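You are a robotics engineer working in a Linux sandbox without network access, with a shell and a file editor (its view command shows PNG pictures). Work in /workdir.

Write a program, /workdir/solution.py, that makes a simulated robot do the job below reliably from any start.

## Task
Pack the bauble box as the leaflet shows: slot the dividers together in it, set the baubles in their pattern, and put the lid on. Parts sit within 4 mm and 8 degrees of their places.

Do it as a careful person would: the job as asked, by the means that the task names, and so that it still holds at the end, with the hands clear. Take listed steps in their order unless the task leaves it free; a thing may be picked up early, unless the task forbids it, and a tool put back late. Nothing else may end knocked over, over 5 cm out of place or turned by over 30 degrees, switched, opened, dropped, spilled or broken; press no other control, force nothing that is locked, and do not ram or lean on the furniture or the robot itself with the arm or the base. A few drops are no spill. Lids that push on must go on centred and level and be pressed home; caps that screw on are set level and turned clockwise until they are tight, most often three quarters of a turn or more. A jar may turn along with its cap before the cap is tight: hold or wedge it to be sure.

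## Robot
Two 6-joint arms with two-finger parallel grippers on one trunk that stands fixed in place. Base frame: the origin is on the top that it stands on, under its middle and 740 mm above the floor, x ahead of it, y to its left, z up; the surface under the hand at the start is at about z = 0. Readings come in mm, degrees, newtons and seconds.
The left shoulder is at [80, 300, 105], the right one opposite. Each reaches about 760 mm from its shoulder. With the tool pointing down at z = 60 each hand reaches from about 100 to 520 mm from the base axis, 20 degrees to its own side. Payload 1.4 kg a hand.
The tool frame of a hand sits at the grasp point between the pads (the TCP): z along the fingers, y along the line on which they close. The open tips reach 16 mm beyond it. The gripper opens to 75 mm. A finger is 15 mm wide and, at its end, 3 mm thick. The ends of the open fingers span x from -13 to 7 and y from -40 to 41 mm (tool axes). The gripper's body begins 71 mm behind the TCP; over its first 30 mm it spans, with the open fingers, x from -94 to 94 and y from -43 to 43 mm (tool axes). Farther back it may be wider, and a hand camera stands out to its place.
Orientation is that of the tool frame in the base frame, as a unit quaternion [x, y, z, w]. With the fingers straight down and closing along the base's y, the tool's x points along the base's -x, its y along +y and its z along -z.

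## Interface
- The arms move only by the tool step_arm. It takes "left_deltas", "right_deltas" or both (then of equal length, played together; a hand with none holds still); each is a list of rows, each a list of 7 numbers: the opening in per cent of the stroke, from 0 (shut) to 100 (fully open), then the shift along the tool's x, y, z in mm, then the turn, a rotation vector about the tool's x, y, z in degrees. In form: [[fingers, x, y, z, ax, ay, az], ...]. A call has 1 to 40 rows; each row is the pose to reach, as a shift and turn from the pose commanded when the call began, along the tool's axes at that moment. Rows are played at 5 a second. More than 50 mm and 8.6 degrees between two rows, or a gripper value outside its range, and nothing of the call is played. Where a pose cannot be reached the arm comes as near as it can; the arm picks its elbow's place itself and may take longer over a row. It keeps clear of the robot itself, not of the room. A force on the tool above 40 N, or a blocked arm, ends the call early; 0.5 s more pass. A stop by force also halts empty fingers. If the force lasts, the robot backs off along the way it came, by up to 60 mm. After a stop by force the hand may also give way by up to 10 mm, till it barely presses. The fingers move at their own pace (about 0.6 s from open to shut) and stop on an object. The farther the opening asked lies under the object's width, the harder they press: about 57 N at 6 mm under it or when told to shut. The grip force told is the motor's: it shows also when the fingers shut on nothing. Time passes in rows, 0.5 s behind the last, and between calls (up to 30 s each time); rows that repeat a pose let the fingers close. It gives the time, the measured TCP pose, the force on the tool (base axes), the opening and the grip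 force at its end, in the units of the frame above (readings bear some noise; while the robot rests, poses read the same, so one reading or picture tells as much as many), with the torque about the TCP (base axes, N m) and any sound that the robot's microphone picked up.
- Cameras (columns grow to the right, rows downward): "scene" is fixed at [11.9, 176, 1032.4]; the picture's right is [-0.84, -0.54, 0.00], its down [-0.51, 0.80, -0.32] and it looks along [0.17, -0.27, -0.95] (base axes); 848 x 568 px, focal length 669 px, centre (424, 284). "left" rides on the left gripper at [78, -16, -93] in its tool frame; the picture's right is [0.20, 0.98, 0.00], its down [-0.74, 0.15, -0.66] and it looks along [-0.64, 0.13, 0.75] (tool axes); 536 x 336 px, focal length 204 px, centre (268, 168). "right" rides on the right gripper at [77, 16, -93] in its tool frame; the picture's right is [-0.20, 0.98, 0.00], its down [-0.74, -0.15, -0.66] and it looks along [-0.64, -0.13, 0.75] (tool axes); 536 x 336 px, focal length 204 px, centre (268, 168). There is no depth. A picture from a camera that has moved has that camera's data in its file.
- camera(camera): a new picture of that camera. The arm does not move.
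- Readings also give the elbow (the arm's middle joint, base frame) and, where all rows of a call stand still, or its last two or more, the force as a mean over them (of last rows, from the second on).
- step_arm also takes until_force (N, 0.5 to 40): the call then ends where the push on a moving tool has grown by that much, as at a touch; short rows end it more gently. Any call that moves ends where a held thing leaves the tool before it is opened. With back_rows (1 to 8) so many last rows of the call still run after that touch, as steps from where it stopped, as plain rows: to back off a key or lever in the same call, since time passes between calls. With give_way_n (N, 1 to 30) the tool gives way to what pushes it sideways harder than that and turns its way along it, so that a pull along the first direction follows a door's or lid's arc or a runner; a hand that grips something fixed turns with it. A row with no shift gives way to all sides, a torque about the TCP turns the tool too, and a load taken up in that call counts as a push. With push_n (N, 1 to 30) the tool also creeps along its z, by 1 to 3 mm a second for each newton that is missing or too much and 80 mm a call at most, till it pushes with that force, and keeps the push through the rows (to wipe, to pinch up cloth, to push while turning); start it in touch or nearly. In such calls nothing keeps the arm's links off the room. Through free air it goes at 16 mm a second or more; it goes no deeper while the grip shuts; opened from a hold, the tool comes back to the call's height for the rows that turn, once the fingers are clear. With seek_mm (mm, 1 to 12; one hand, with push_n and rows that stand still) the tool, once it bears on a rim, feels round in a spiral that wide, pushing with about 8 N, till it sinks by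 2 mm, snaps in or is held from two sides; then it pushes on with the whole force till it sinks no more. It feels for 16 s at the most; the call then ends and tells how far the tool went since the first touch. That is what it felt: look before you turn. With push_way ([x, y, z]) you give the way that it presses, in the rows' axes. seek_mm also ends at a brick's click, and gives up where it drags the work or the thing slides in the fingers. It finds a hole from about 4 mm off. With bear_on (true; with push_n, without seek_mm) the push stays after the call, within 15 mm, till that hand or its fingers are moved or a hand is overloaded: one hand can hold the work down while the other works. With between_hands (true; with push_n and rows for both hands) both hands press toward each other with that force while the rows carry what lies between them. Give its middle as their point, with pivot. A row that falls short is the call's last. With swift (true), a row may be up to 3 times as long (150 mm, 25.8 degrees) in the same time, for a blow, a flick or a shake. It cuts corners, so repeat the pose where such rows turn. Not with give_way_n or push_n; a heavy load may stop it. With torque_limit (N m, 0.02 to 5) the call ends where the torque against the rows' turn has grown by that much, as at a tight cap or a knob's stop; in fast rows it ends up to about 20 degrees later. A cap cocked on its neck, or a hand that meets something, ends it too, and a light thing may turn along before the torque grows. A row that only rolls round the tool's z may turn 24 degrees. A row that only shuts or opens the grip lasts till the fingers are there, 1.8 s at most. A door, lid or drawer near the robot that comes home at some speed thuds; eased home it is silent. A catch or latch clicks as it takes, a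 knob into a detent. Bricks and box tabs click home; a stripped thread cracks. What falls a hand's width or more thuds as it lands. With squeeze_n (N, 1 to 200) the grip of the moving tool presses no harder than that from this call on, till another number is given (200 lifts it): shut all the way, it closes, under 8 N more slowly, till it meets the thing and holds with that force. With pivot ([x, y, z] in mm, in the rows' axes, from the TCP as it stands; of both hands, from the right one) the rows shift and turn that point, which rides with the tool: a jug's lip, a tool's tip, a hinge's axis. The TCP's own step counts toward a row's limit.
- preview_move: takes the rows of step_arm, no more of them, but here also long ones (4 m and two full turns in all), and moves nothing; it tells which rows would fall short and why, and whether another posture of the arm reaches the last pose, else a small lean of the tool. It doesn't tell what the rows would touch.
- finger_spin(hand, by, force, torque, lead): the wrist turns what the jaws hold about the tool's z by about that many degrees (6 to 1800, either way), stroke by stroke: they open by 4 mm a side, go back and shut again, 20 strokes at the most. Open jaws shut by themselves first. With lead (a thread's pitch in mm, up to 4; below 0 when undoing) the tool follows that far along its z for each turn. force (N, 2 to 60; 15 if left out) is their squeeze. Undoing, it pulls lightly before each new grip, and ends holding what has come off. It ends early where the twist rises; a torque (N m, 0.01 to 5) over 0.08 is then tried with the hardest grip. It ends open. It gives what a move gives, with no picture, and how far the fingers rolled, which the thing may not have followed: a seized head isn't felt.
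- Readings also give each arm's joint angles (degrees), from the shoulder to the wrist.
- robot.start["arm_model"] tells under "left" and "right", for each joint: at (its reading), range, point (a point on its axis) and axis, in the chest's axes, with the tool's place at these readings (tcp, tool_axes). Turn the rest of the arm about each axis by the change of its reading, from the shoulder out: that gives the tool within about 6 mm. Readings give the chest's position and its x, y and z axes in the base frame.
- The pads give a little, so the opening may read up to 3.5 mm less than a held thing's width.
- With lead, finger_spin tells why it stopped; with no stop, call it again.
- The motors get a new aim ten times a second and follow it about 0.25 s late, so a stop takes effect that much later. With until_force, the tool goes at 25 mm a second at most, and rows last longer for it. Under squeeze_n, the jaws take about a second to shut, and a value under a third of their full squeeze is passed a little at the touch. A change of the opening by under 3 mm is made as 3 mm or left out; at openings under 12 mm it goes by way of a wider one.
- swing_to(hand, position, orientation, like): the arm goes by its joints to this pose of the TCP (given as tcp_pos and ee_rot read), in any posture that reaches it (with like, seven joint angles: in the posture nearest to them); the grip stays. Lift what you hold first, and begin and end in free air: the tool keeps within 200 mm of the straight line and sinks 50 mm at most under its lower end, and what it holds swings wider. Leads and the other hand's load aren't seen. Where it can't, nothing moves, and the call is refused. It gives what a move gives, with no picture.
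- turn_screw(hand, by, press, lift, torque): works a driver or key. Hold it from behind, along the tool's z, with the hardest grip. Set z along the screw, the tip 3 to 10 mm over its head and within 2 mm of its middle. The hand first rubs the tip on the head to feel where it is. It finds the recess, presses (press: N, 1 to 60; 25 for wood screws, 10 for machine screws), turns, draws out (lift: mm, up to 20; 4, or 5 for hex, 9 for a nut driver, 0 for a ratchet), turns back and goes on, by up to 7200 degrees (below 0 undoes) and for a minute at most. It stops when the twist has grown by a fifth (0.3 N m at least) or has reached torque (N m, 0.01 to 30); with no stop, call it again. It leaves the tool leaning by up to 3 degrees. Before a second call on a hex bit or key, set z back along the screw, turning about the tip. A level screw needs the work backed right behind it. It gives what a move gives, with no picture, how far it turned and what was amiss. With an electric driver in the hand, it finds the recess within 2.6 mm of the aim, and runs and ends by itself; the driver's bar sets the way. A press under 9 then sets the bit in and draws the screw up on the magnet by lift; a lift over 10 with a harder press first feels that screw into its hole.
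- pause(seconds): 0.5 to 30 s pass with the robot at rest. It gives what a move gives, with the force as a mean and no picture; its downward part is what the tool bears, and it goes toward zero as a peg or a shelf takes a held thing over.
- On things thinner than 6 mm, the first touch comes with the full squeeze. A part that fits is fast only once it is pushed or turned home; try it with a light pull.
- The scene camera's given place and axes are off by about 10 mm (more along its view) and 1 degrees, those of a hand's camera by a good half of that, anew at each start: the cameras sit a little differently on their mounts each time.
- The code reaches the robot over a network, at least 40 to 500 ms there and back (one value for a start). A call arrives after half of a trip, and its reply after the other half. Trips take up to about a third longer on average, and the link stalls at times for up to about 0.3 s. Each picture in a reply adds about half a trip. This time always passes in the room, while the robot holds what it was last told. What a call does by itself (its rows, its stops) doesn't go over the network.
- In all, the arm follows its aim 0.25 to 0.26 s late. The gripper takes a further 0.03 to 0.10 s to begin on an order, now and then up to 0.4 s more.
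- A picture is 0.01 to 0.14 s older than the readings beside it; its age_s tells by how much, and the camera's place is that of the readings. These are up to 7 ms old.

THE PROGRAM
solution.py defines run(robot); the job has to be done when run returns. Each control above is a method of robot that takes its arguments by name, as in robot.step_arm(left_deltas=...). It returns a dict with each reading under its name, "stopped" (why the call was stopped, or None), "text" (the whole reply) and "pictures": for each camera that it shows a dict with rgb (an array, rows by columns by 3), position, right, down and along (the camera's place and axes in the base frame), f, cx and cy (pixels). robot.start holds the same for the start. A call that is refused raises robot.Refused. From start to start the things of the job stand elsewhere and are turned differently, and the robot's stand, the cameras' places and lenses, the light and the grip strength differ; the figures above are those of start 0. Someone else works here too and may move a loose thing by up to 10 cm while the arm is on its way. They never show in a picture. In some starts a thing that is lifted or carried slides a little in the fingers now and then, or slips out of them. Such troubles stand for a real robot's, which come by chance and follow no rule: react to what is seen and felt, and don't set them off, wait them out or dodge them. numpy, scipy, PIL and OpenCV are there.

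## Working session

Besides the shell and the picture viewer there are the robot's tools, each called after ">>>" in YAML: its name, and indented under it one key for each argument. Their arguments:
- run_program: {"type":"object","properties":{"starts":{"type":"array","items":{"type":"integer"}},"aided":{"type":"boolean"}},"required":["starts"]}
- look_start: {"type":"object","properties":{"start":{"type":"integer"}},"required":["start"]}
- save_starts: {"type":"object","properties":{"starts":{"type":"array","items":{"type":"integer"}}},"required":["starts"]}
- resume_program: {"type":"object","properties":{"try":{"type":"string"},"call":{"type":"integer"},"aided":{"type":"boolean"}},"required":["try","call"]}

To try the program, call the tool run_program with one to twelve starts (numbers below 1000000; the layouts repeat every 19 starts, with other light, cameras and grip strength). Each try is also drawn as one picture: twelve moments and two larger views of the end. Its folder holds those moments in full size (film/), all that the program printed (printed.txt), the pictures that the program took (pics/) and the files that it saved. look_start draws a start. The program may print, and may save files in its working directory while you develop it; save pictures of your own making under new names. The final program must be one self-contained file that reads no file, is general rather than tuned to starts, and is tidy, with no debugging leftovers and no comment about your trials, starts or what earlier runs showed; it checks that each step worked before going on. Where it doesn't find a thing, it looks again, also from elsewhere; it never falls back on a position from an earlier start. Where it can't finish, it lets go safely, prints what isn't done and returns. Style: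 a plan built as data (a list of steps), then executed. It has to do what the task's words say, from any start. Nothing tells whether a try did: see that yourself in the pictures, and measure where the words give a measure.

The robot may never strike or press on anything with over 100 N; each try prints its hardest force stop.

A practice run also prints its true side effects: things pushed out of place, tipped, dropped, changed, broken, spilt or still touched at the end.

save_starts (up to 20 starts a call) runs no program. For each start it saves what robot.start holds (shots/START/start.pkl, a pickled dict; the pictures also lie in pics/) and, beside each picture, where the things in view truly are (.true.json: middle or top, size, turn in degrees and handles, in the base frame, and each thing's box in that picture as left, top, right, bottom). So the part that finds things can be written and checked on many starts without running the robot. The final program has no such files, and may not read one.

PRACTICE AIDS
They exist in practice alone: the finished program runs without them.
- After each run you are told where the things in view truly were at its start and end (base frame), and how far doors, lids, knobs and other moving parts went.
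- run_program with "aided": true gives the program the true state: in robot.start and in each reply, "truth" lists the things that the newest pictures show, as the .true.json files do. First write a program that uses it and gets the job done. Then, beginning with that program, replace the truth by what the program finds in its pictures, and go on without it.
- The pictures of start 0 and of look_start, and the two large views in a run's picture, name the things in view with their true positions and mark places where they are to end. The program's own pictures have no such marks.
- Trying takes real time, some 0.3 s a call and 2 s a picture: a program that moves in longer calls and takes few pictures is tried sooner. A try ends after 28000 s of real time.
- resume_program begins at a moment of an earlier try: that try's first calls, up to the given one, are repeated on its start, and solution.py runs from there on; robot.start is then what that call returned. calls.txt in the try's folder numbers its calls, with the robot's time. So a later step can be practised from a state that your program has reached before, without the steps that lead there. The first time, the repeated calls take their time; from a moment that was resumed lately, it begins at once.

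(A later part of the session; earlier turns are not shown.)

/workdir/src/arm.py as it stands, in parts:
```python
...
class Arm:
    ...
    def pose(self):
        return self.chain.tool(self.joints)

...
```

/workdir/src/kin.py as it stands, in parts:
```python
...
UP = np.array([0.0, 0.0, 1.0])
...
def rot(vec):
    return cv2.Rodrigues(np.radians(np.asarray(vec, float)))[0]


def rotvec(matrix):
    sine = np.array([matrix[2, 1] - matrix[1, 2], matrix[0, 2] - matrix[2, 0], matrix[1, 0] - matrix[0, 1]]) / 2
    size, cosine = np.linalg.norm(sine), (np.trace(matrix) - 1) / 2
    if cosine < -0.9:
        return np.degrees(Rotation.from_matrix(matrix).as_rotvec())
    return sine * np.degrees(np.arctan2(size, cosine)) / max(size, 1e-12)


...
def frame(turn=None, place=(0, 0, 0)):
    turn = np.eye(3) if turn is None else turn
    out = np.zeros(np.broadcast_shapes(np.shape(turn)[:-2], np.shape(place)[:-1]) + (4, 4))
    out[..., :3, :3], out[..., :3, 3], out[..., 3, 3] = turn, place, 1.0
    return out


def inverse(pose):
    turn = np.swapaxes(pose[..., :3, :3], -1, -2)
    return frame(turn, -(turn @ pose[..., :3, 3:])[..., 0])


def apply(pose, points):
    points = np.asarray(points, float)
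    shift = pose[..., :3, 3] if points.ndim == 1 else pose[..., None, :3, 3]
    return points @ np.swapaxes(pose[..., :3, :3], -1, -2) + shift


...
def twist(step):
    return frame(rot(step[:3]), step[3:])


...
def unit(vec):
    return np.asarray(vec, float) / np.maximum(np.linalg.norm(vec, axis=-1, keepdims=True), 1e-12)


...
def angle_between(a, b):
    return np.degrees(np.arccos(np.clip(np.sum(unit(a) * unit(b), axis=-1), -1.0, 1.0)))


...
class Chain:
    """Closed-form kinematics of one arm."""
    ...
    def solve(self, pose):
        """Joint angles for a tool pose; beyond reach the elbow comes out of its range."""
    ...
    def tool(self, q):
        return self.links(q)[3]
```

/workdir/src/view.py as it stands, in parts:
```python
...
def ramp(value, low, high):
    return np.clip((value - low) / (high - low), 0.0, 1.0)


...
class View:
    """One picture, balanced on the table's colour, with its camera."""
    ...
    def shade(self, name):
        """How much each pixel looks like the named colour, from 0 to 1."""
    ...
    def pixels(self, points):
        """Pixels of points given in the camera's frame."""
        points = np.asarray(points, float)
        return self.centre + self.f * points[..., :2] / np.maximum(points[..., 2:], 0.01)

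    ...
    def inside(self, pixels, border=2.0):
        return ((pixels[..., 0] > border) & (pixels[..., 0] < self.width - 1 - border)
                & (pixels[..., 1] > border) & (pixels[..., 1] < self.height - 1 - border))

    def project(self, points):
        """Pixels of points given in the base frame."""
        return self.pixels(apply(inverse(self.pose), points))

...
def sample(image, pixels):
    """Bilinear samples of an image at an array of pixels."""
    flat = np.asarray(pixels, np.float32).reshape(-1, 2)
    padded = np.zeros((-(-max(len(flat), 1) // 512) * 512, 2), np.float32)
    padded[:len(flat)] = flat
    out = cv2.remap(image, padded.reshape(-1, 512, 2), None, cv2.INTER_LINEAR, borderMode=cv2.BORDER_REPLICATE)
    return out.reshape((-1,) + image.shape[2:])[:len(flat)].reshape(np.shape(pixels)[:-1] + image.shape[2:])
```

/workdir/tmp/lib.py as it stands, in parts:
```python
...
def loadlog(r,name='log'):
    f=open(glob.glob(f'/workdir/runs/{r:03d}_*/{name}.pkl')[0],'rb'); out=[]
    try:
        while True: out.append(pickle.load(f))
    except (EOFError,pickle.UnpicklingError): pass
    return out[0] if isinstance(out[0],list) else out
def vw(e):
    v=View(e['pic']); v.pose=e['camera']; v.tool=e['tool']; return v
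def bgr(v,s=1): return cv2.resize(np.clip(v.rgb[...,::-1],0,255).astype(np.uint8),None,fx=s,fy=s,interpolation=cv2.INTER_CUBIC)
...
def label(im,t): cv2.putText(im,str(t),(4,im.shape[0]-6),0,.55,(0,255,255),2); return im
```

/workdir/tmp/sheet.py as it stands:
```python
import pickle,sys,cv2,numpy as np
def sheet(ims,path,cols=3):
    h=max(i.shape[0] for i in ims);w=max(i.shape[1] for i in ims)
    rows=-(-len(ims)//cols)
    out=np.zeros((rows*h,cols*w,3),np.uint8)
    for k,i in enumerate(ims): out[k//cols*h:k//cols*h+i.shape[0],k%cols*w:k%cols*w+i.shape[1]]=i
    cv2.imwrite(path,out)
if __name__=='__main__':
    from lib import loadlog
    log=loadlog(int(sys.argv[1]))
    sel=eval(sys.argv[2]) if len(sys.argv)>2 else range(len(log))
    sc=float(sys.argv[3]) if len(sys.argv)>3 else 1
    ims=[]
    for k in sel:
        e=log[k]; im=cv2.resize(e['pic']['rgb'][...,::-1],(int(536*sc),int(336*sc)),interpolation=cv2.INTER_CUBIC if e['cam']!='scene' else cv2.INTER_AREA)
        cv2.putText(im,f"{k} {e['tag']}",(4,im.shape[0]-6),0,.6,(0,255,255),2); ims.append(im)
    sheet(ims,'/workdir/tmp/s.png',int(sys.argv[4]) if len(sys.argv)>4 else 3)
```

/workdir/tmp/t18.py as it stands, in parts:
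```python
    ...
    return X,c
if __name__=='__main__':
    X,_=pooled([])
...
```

View /workdir/tmp/s.png

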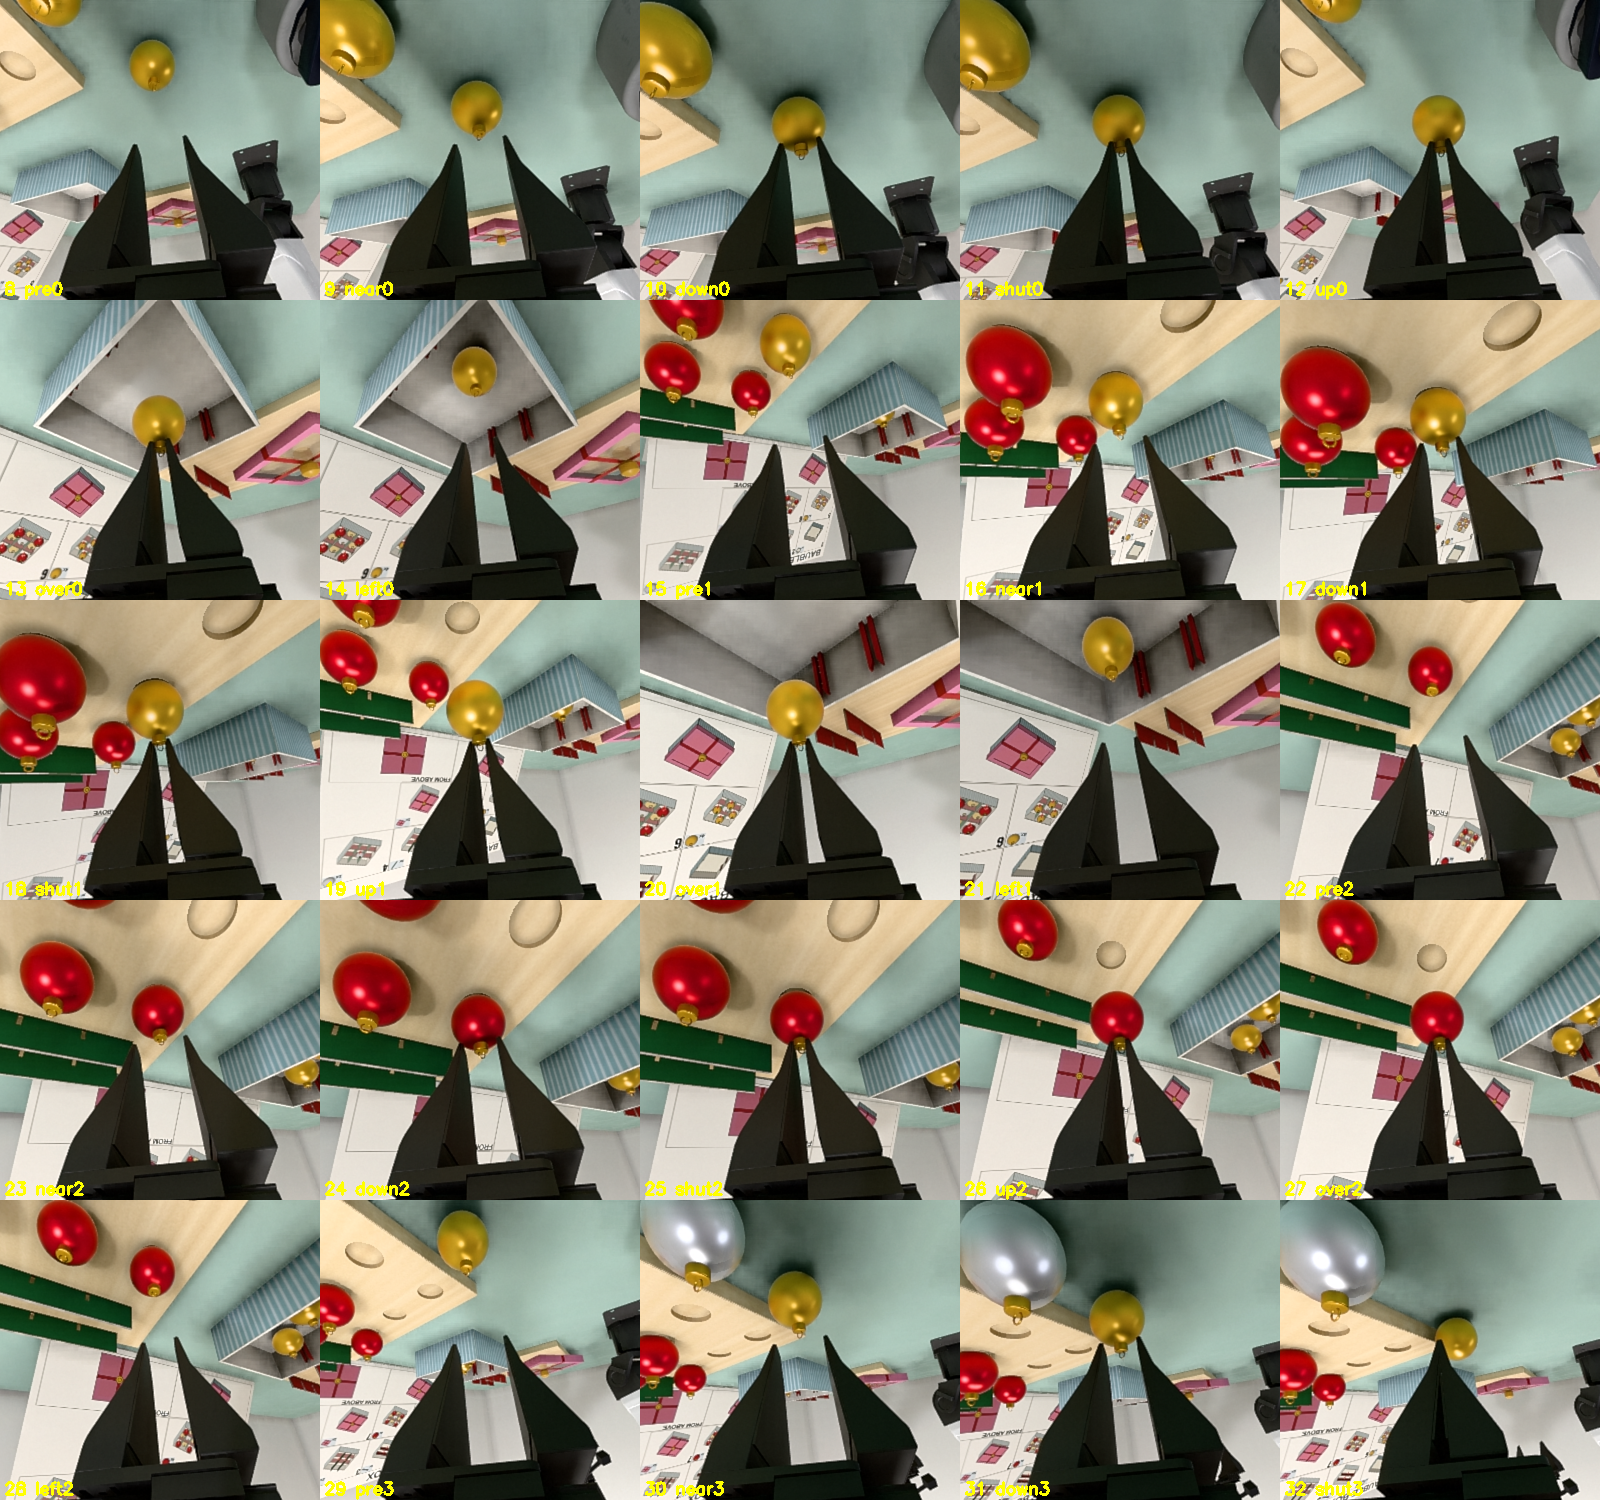

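```bash
cd /workdir
cat > tmp/t23.py <<'EOF'
from lib import *
# crops of baubles, seen through a virtual camera that looks at them
def crop(v,c,n=120,half=34):
    seen=apply(inverse(v.pose),c); way=unit(seen); ax=rot(unit(np.cross(UP,way))*angle_between(UP,way))
    g=np.stack(np.meshgrid(*[np.linspace(-half,half,n)]*2),2)
    px=v.pixels(np.concatenate([g,np.full((n,n,1),np.linalg.norm(seen))],2)@ax.T)
    return cv2.remap(np.clip(v.rgb[...,::-1],0,255).astype(np.uint8),px.astype(np.float32),None,cv2.INTER_CUBIC)
if __name__=='__main__':
  out={'gold':[],'silver':[]}
  for run in (9,909,10,910):
    for k,e in enumerate(loadlog(run)):
        v=vw(e)
        if run in (10,910) and k<8: continue
        for t in e['truth']:
            col=t['name'].split()[0]
            if t['name'].endswith('bauble') and col in out:
                c=np.array(t['centre'],float)-[0,0,3]; d=np.linalg.norm(c-v.pose[:3,3])
                if d<240 and v.inside(v.project(c),30) and apply(inverse(v.pose),c)[2]>0:
                    im=crop(v,c,140,42); cv2.putText(im,f"{run}/{k} {d:.0f} t{t['tilt']}",(2,134),0,.4,(255,255,255),1); out[col].append(im)
  print({k:len(x) for k,x in out.items()})
  rng=np.random.default_rng(0)
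  sheet([out['gold'][i] for i in sorted(rng.permutation(len(out['gold']))[:55])]+out['silver'][:22],'tmp/s.png',11)
EOF
python3 tmp/t23.py
```

```text
{'gold': 82, 'silver': 7}
```

View /workdir/tmp/s.png

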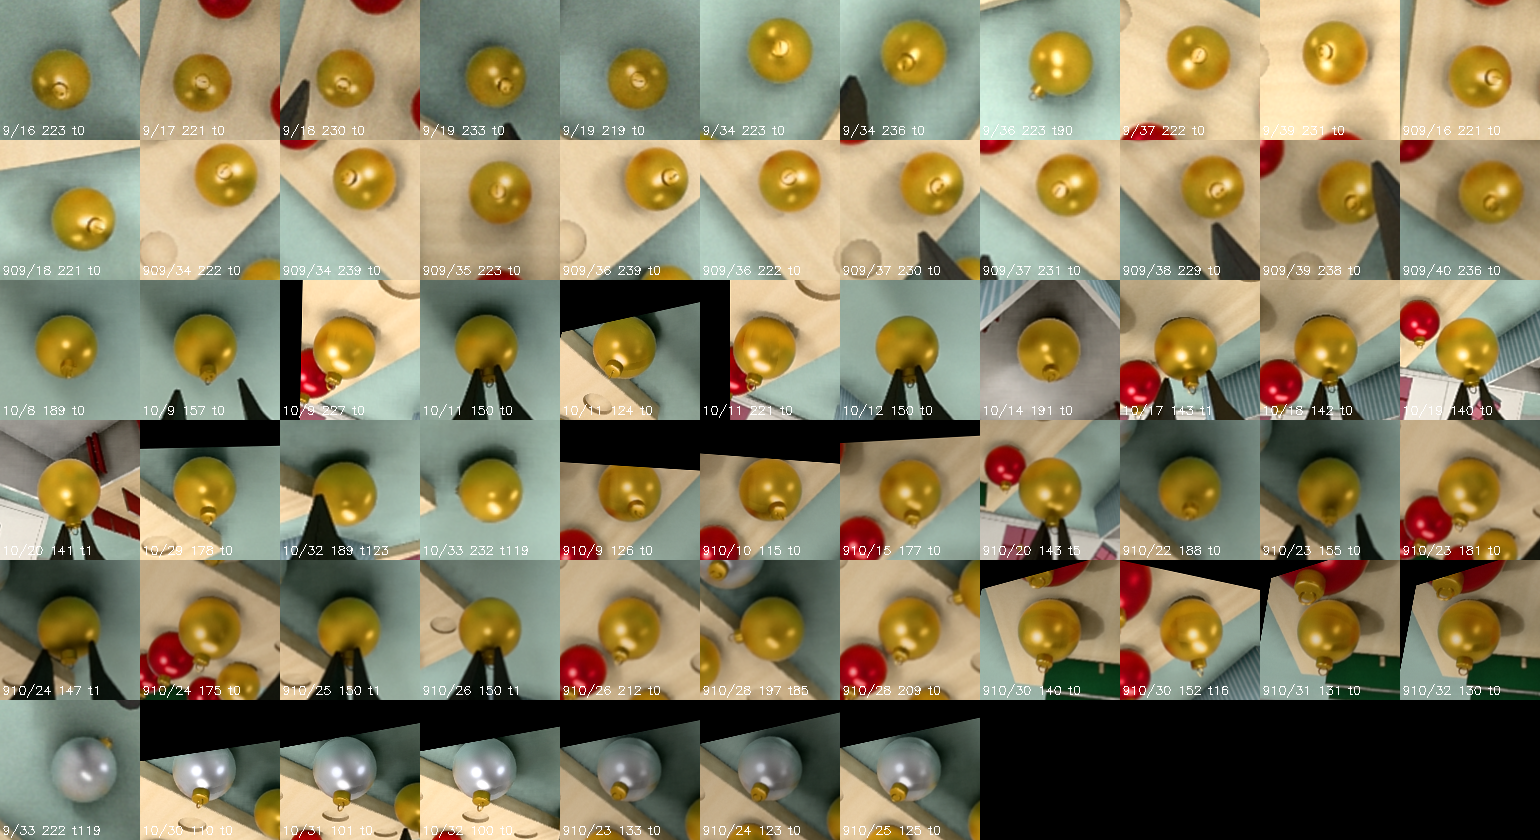

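```bash
cd /workdir; python3 - <<'EOF'
import sys; sys.path.insert(0,'tmp')
from lib import *
for r in (4,6,8): print(r,[(k,e['tag'],e['cam'][0]) for k,e in enumerate(loadlog(r))], loadlog(r)[0].keys())
ims=[]
for r,ks in ((4,(8,10,11,13,14,15)),(6,(6,7,8))):
    L=loadlog(r)
    for k in ks: ims.append(label(L[k]['pic']['rgb'][...,::-1].copy(),f"{r}/{k} {L[k]['tag']}"))
sheet(ims,'tmp/s.png',3)
EOF
```

```text
4 [(0, 'shut', 'l'), (1, 'half', 'l'), (2, 'box', 'l'), (3, 'box', 'l'), (4, 'box', 'l'), (5, 'box', 'l'), (6, 'box', 'l'), (7, 'box', 'l'), (8, 'div', 'l'), (9, 'div', 'l'), (10, 'div', 'l'), (11, 'grip', 'l'), (12, 'grip', 's'), (13, 'held', 'l'), (14, 'heldbox', 'l'), (15, 'heldbox', 'l'), (16, 'heldbox', 's')] dict_keys(['tag', 'cam', 'pic', 'truth', 'reading', 'cmd'])
6 [(0, 's', 's'), (1, 'fing', 'r'), (2, 'fing', 'r'), (3, 'fing', 'r'), (4, 'fing', 'r'), (5, 'fing', 'r'), (6, 'green', 'r'), (7, 'green', 'r'), (8, 'green', 'r'), (9, 'survey', 'r'), (10, 'survey', 'r'), (11, 'red', 'l'), (12, 'lid', 'l'), (13, 'lid', 'l'), (14, 'lid', 'l'), (15, 'lid', 'l'), (16, 'lid', 'l'), (17, 'lid', 'l'), (18, 'lid', 'l'), (19, 'lid', 'l'), (20, 'lidside', 'r'), (21, 'lidside', 'r')] dict_keys(['tag', 'cam', 'pic', 'truth', 'reading', 'cmd'])
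8 [(0, 'grip', 'r'), (1, 'grip', 'r'), (2, 'grip', 'r'), (3, 'grip', 'r'), (4, 'red', 'r'), (5, 'own', 'l'), (6, 'own', 'r'), (7, 'green', 'l')] dict_keys(['tag', 'cam', 'pic', 'truth', 'reading', 'cmd', 'other'])
```

View /workdir/tmp/s.png

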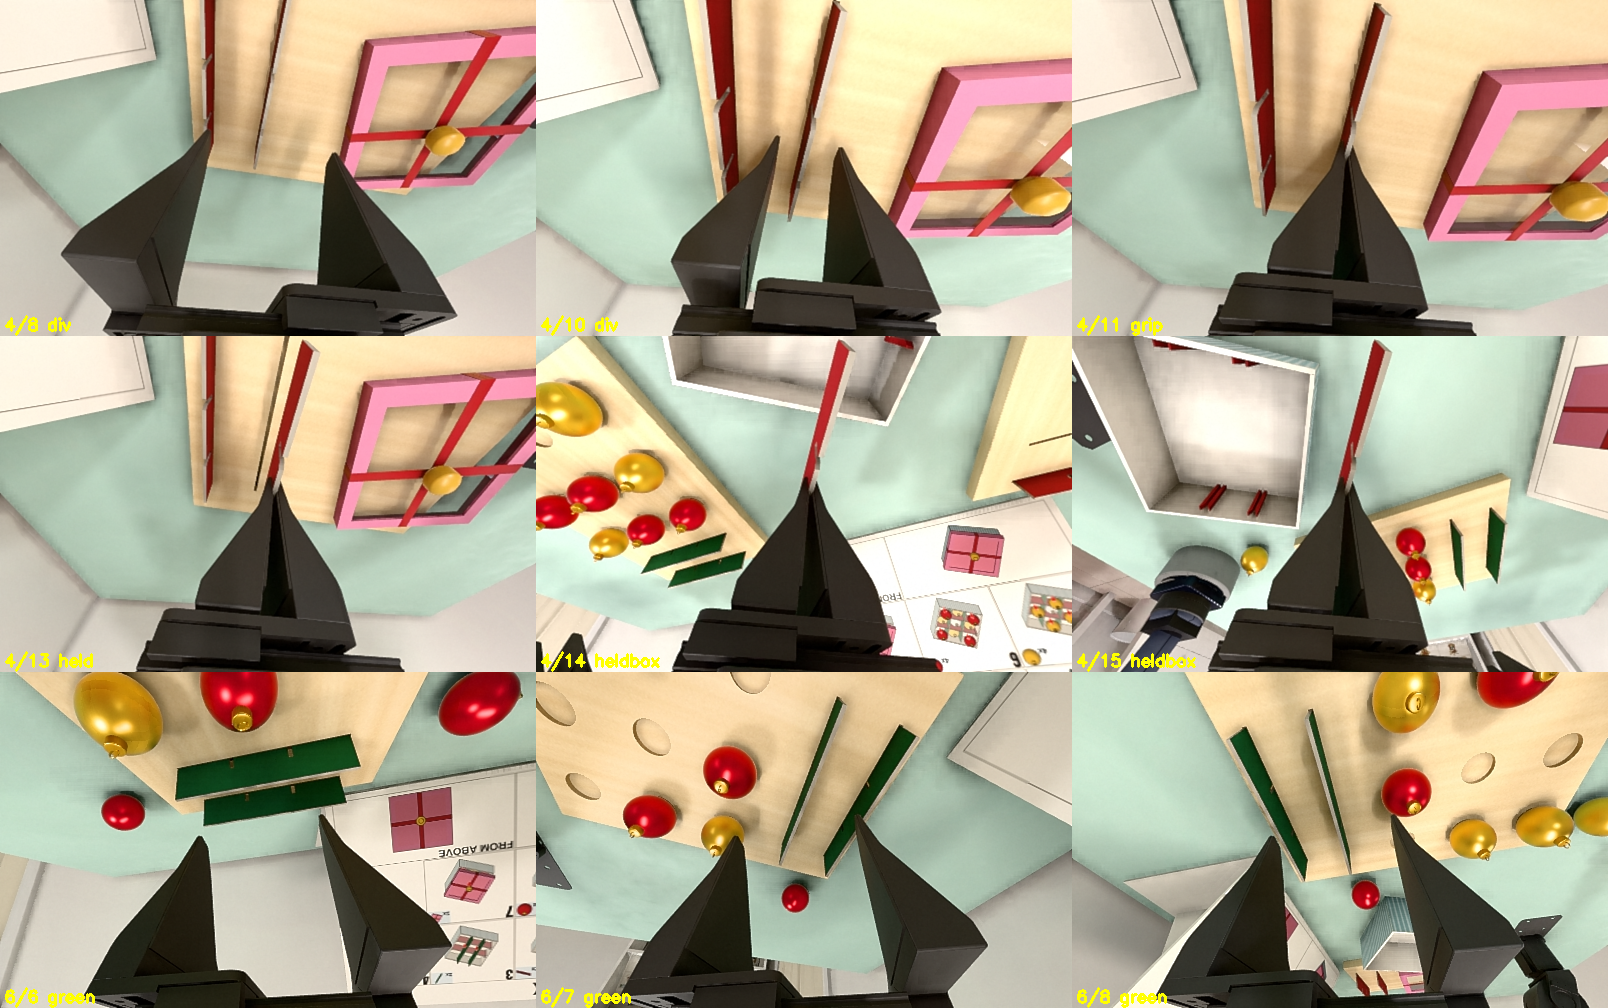

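```bash
cd /workdir; python3 - <<'EOF'
import sys; sys.path.insert(0,'tmp')
from lib import *
L=loadlog(8); ims=[]
for k in (4,7):
    v=View(L[k]['pic']); m=v.shade('red' if k==4 else 'green')>.5
    n,lab,st,_=cv2.connectedComponentsWithStats(m.astype(np.uint8)); j=1+np.argmax(st[1:,4]); x,y,w,h,_=st[j]
    im=L[k]['pic']['rgb'][max(y-15,0):y+h+15,max(x-15,0):x+w+15,::-1]; print(im.shape)
    ims.append(cv2.resize(im,None,fx=5,fy=5,interpolation=cv2.INTER_CUBIC))
for k in (5,6):
    ims.append(cv2.resize(L[k]['pic']['rgb'][0:170,200:340,::-1],None,fx=4,fy=4,interpolation=cv2.INTER_CUBIC))
sheet(ims,'tmp/s.png',2)
EOF
```

```text
(120, 170, 3)
(89, 140, 3)
```

View /workdir/tmp/s.png

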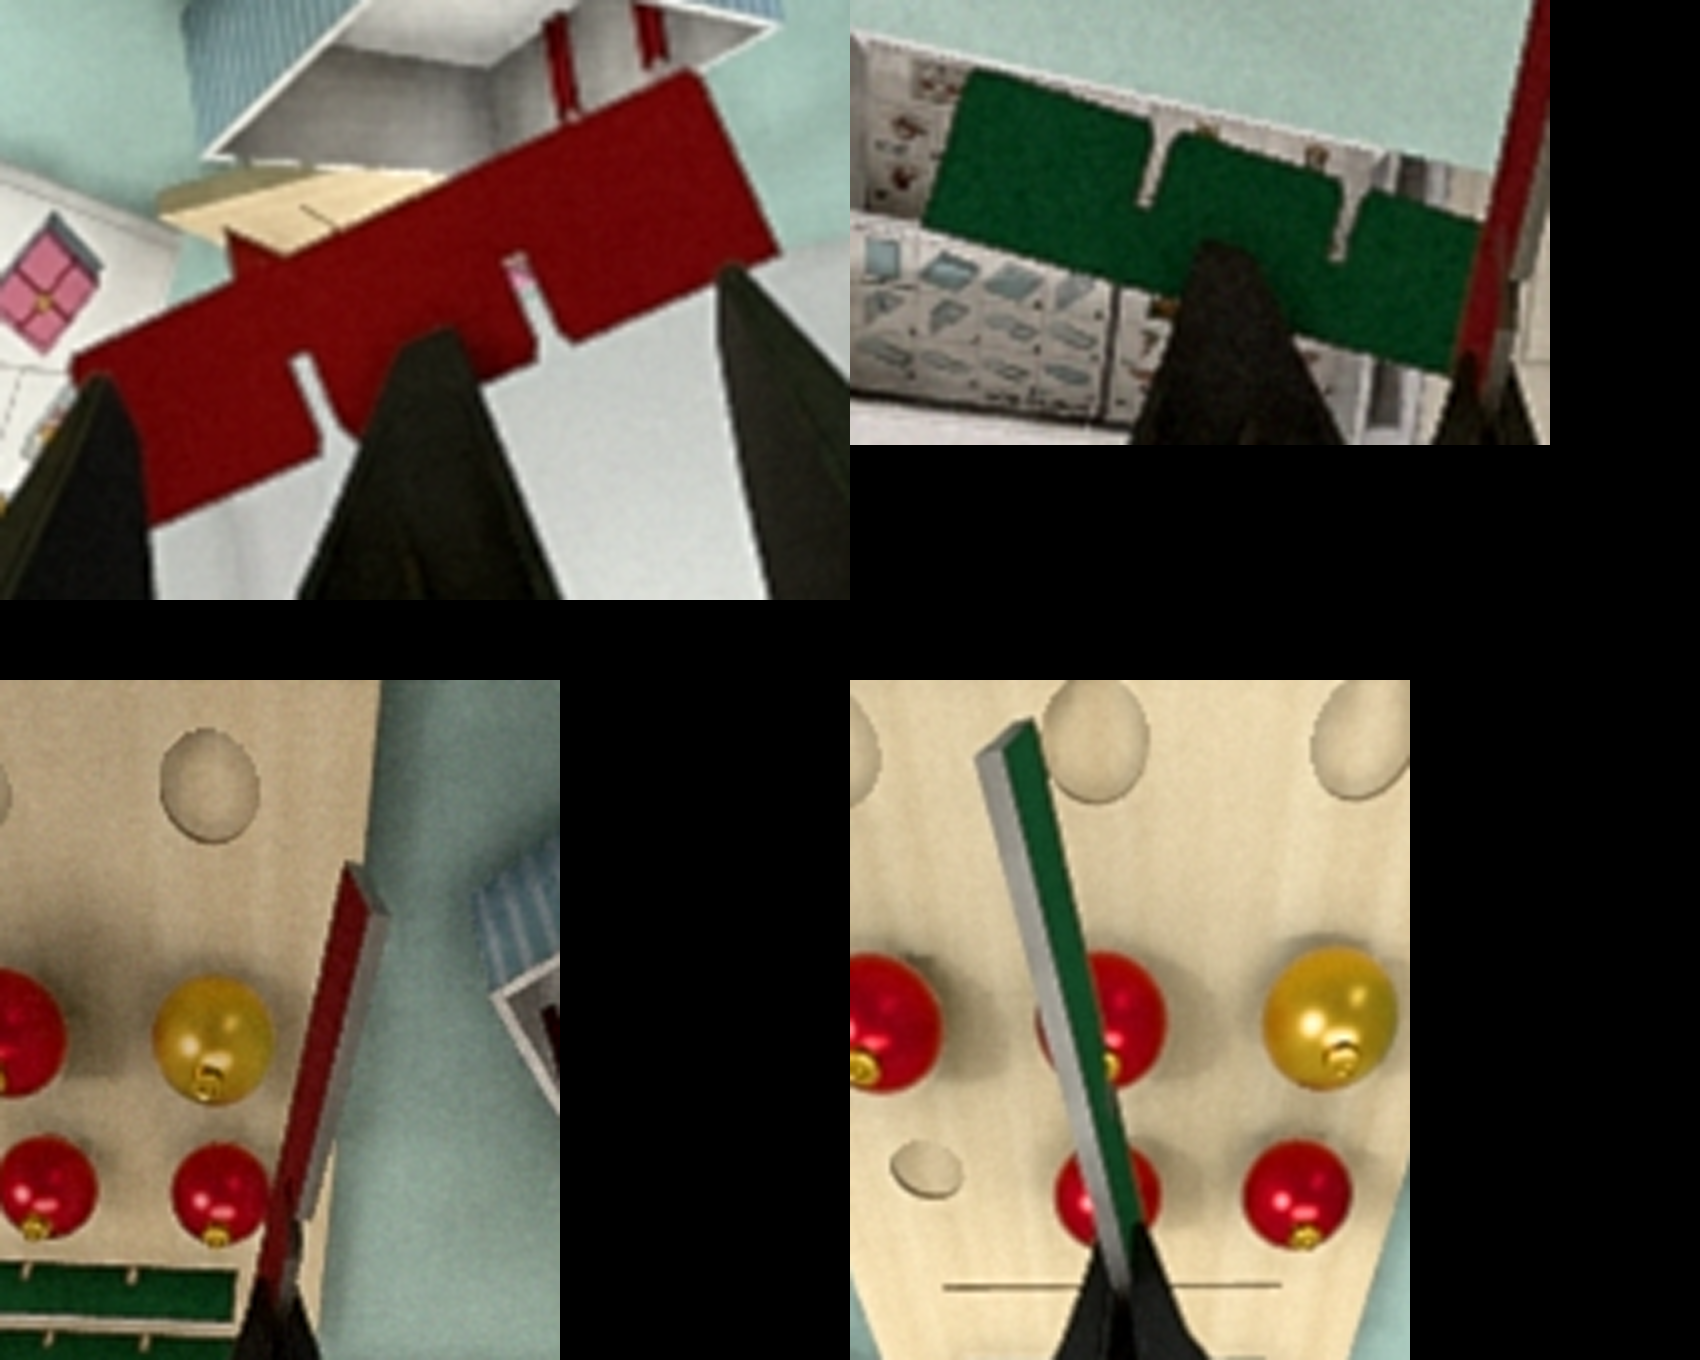

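```bash
cd /workdir
cat > tmp/t24.py <<'EOF'
from lib import *
def jac(ch,q):
    T=ch.tool(q); J=[]
    for i in range(6):
        U=ch.tool(q+np.eye(6)[i]*.01); J.append(np.r_[(U[:3,3]-T[:3,3])/1000,np.radians(rotvec(U[:3,:3]@T[:3,:3].T))]/np.radians(.01))
    return np.array(J)
X=[];Y=[]
for run in (9,909,10,910):
    aim={}
    for n,name,tag,kw,r in loadlog(run,'moves'):
        if name=='swing_to': aim[kw['hand']]=frame(Rotation.from_quat(kw['orientation']).as_matrix(),kw['position']); continue
        for s in ('left','right'):
            rows=kw.get(s+'_deltas')
            if rows and s in aim:
                x=rows[-1]; aim[s]=aim[s]@twist(np.r_[x[4:],x[1:4]]); ch=Chain(s); q=np.delete(r[s+'_joint angles'],2)
                d=ch.solve(aim[s])-q; tau=jac(ch,q)@np.r_[r[s+'_force'],r[s+'_torque']]
                X.append(d); Y.append(tau)
X=np.array(X);Y=np.array(Y); print(len(X))
for i in range(6):
    A=np.c_[np.radians(X[:,i]),np.ones(len(X))]; c=np.linalg.lstsq(A,Y[:,i],rcond=None)[0]; print(i+1,c,'res',(Y[:,i]-A@c).std().round(3),'lag sd',X[:,i].std().round(2),'corr',np.corrcoef(X[:,i],Y[:,i])[0,1].round(2))
# silver colours
for run in (9,909,10,910):
    for k,e in enumerate(loadlog(run)):
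        if run in (10,910) and k<8: continue
        v=vw(e)
        for t in e['truth']:
            if t['name']=='silver bauble':
                l,tp,rr,b=t['box']
                if rr-l<14 or min(l,tp)<2 or rr>534: continue
                cx,cy=(l+rr)/2,(tp+b)/2; g=np.stack(np.meshgrid(*[np.linspace(-.27,.27,9)]*2),2).reshape(-1,2)*[rr-l,b-tp]+[cx,cy]
                print(run,k,'warm',np.percentile(sample(v.warm,g),[15,50,85]),'blue',np.percentile(sample(v.blue,g),[15,50,85]),'light',np.percentile(sample(v.top,g)/v.level,[15,50,85]))
EOF
python3 tmp/t24.py | head -50
```

```text
305
1 [-23.28  -0.01] res 0.331 lag sd 0.25 corr -0.29
2 [-11.19  -0.04] res 0.629 lag sd 0.55 corr -0.17
3 [-78.87  -0.08] res 0.838 lag sd 0.55 corr -0.67
4 [18.25  0.02] res 0.721 lag sd 0.43 corr 0.19
5 [ 0.25 -0.01] res 0.147 lag sd 0.39 corr 0.01
6 [-6.97  0.  ] res 0.113 lag sd 0.32 corr -0.33Traceback (most recent call last):
  File "/workdir/tmp/t24.py", line 28, in <module>
    l,tp,rr,b=t['box']
              ~^^^^^^^
KeyError: 'box'
```

```bash
cd /workdir; cat > tmp/t25.py <<'EOF'
from lib import *
for run in (9,909,10,910):
    for k,e in enumerate(loadlog(run)):
        if run in (10,910) and k<8: continue
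        v=vw(e)
        for t in e['truth']:
            if t['name']=='silver bauble':
                c=np.array(t['centre'],float)-[0,0,3]; s=apply(inverse(v.pose),c); d=np.linalg.norm(s)
                if s[2]<0 or d>420 or not v.inside(v.project(c),25): continue
                p=v.project(c); r=v.f*18/d; yy,xx=np.mgrid[:336,:536]
                m=(np.hypot(xx-p[0],yy-p[1])<1.8*r)&(v.blue>-.02)&(v.warm>-.09)&(v.warm<.1)&(v.top>.25*v.level)
                if m.sum()<20: print(run,k,'none'); continue
                print(run,k,round(d),'share %.2f'%(m.sum()/(np.pi*r*r)*(s[2]/d)**3),'warm',np.percentile(v.warm[m],[15,50,85]),'blue',np.percentile(v.blue[m],[15,50,85]),'light',np.percentile(v.top[m]/v.level,[15,50,85]))
ims=[]
for run,k in ((9,33),(9,35),(909,33),(10,30),(910,23),(9,22)):
    v=vw(loadlog(run)[k]); ims.append(bgr(v)); m=ramp(v.blue,-.03,.02)*ramp(v.warm,-.11,-.06)*ramp(-v.warm,-.14,-.08)*ramp(v.top/v.level,.25,.35)
    ims.append(cv2.cvtColor((m*255).astype(np.uint8),cv2.COLOR_GRAY2BGR))
sheet([cv2.resize(i,None,fx=.7,fy=.7,interpolation=cv2.INTER_AREA) for i in ims],'tmp/s.png',4)
EOF
python3 tmp/t25.py | awk 'NR%2==1' | head -30
```

```text
9 16 312 share 0.40 warm [-0.03 -0.    0.02] blue [-0.01  0.02  0.03] light [0.66 0.82 1.1 ]
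9 18 350 share 0.24 warm [-0.01 -0.    0.01] blue [-0.02 -0.01  0.01] light [0.74 0.81 0.98]
9 34 none
9 37 319 share 0.47 warm [-0.01  0.    0.01] blue [-0.01  0.    0.03] light [0.67 0.84 1.09]
9 39 353 share 0.53 warm [-0.01  0.    0.02] blue [-0.01  0.    0.02] light [0.73 0.86 1.11]
9 41 277 share 0.46 warm [-0.01  0.01  0.02] blue [-0.02 -0.    0.02] light [0.76 0.91 1.2 ]
909 17 419 share 0.09 warm [-0.07 -0.05 -0.03] blue [-0.01  0.    0.02] light [0.48 0.71 0.81]
909 19 320 share 0.34 warm [-0.02 -0.01  0.  ] blue [-0.01  0.01  0.02] light [0.56 0.84 1.14]
909 34 none
909 39 none
10 31 101 share 0.54 warm [-0.05 -0.    0.01] blue [-0.    0.02  0.04] light [0.74 0.95 1.23]
910 23 133 share 0.44 warm [-0.04 -0.    0.02] blue [-0.01 -0.    0.02] light [0.66 0.76 0.91]
910 25 125 share 0.43 warm [-0.04  0.    0.02] blue [-0.01 -0.    0.02] light [0.66 0.75 0.93]
```

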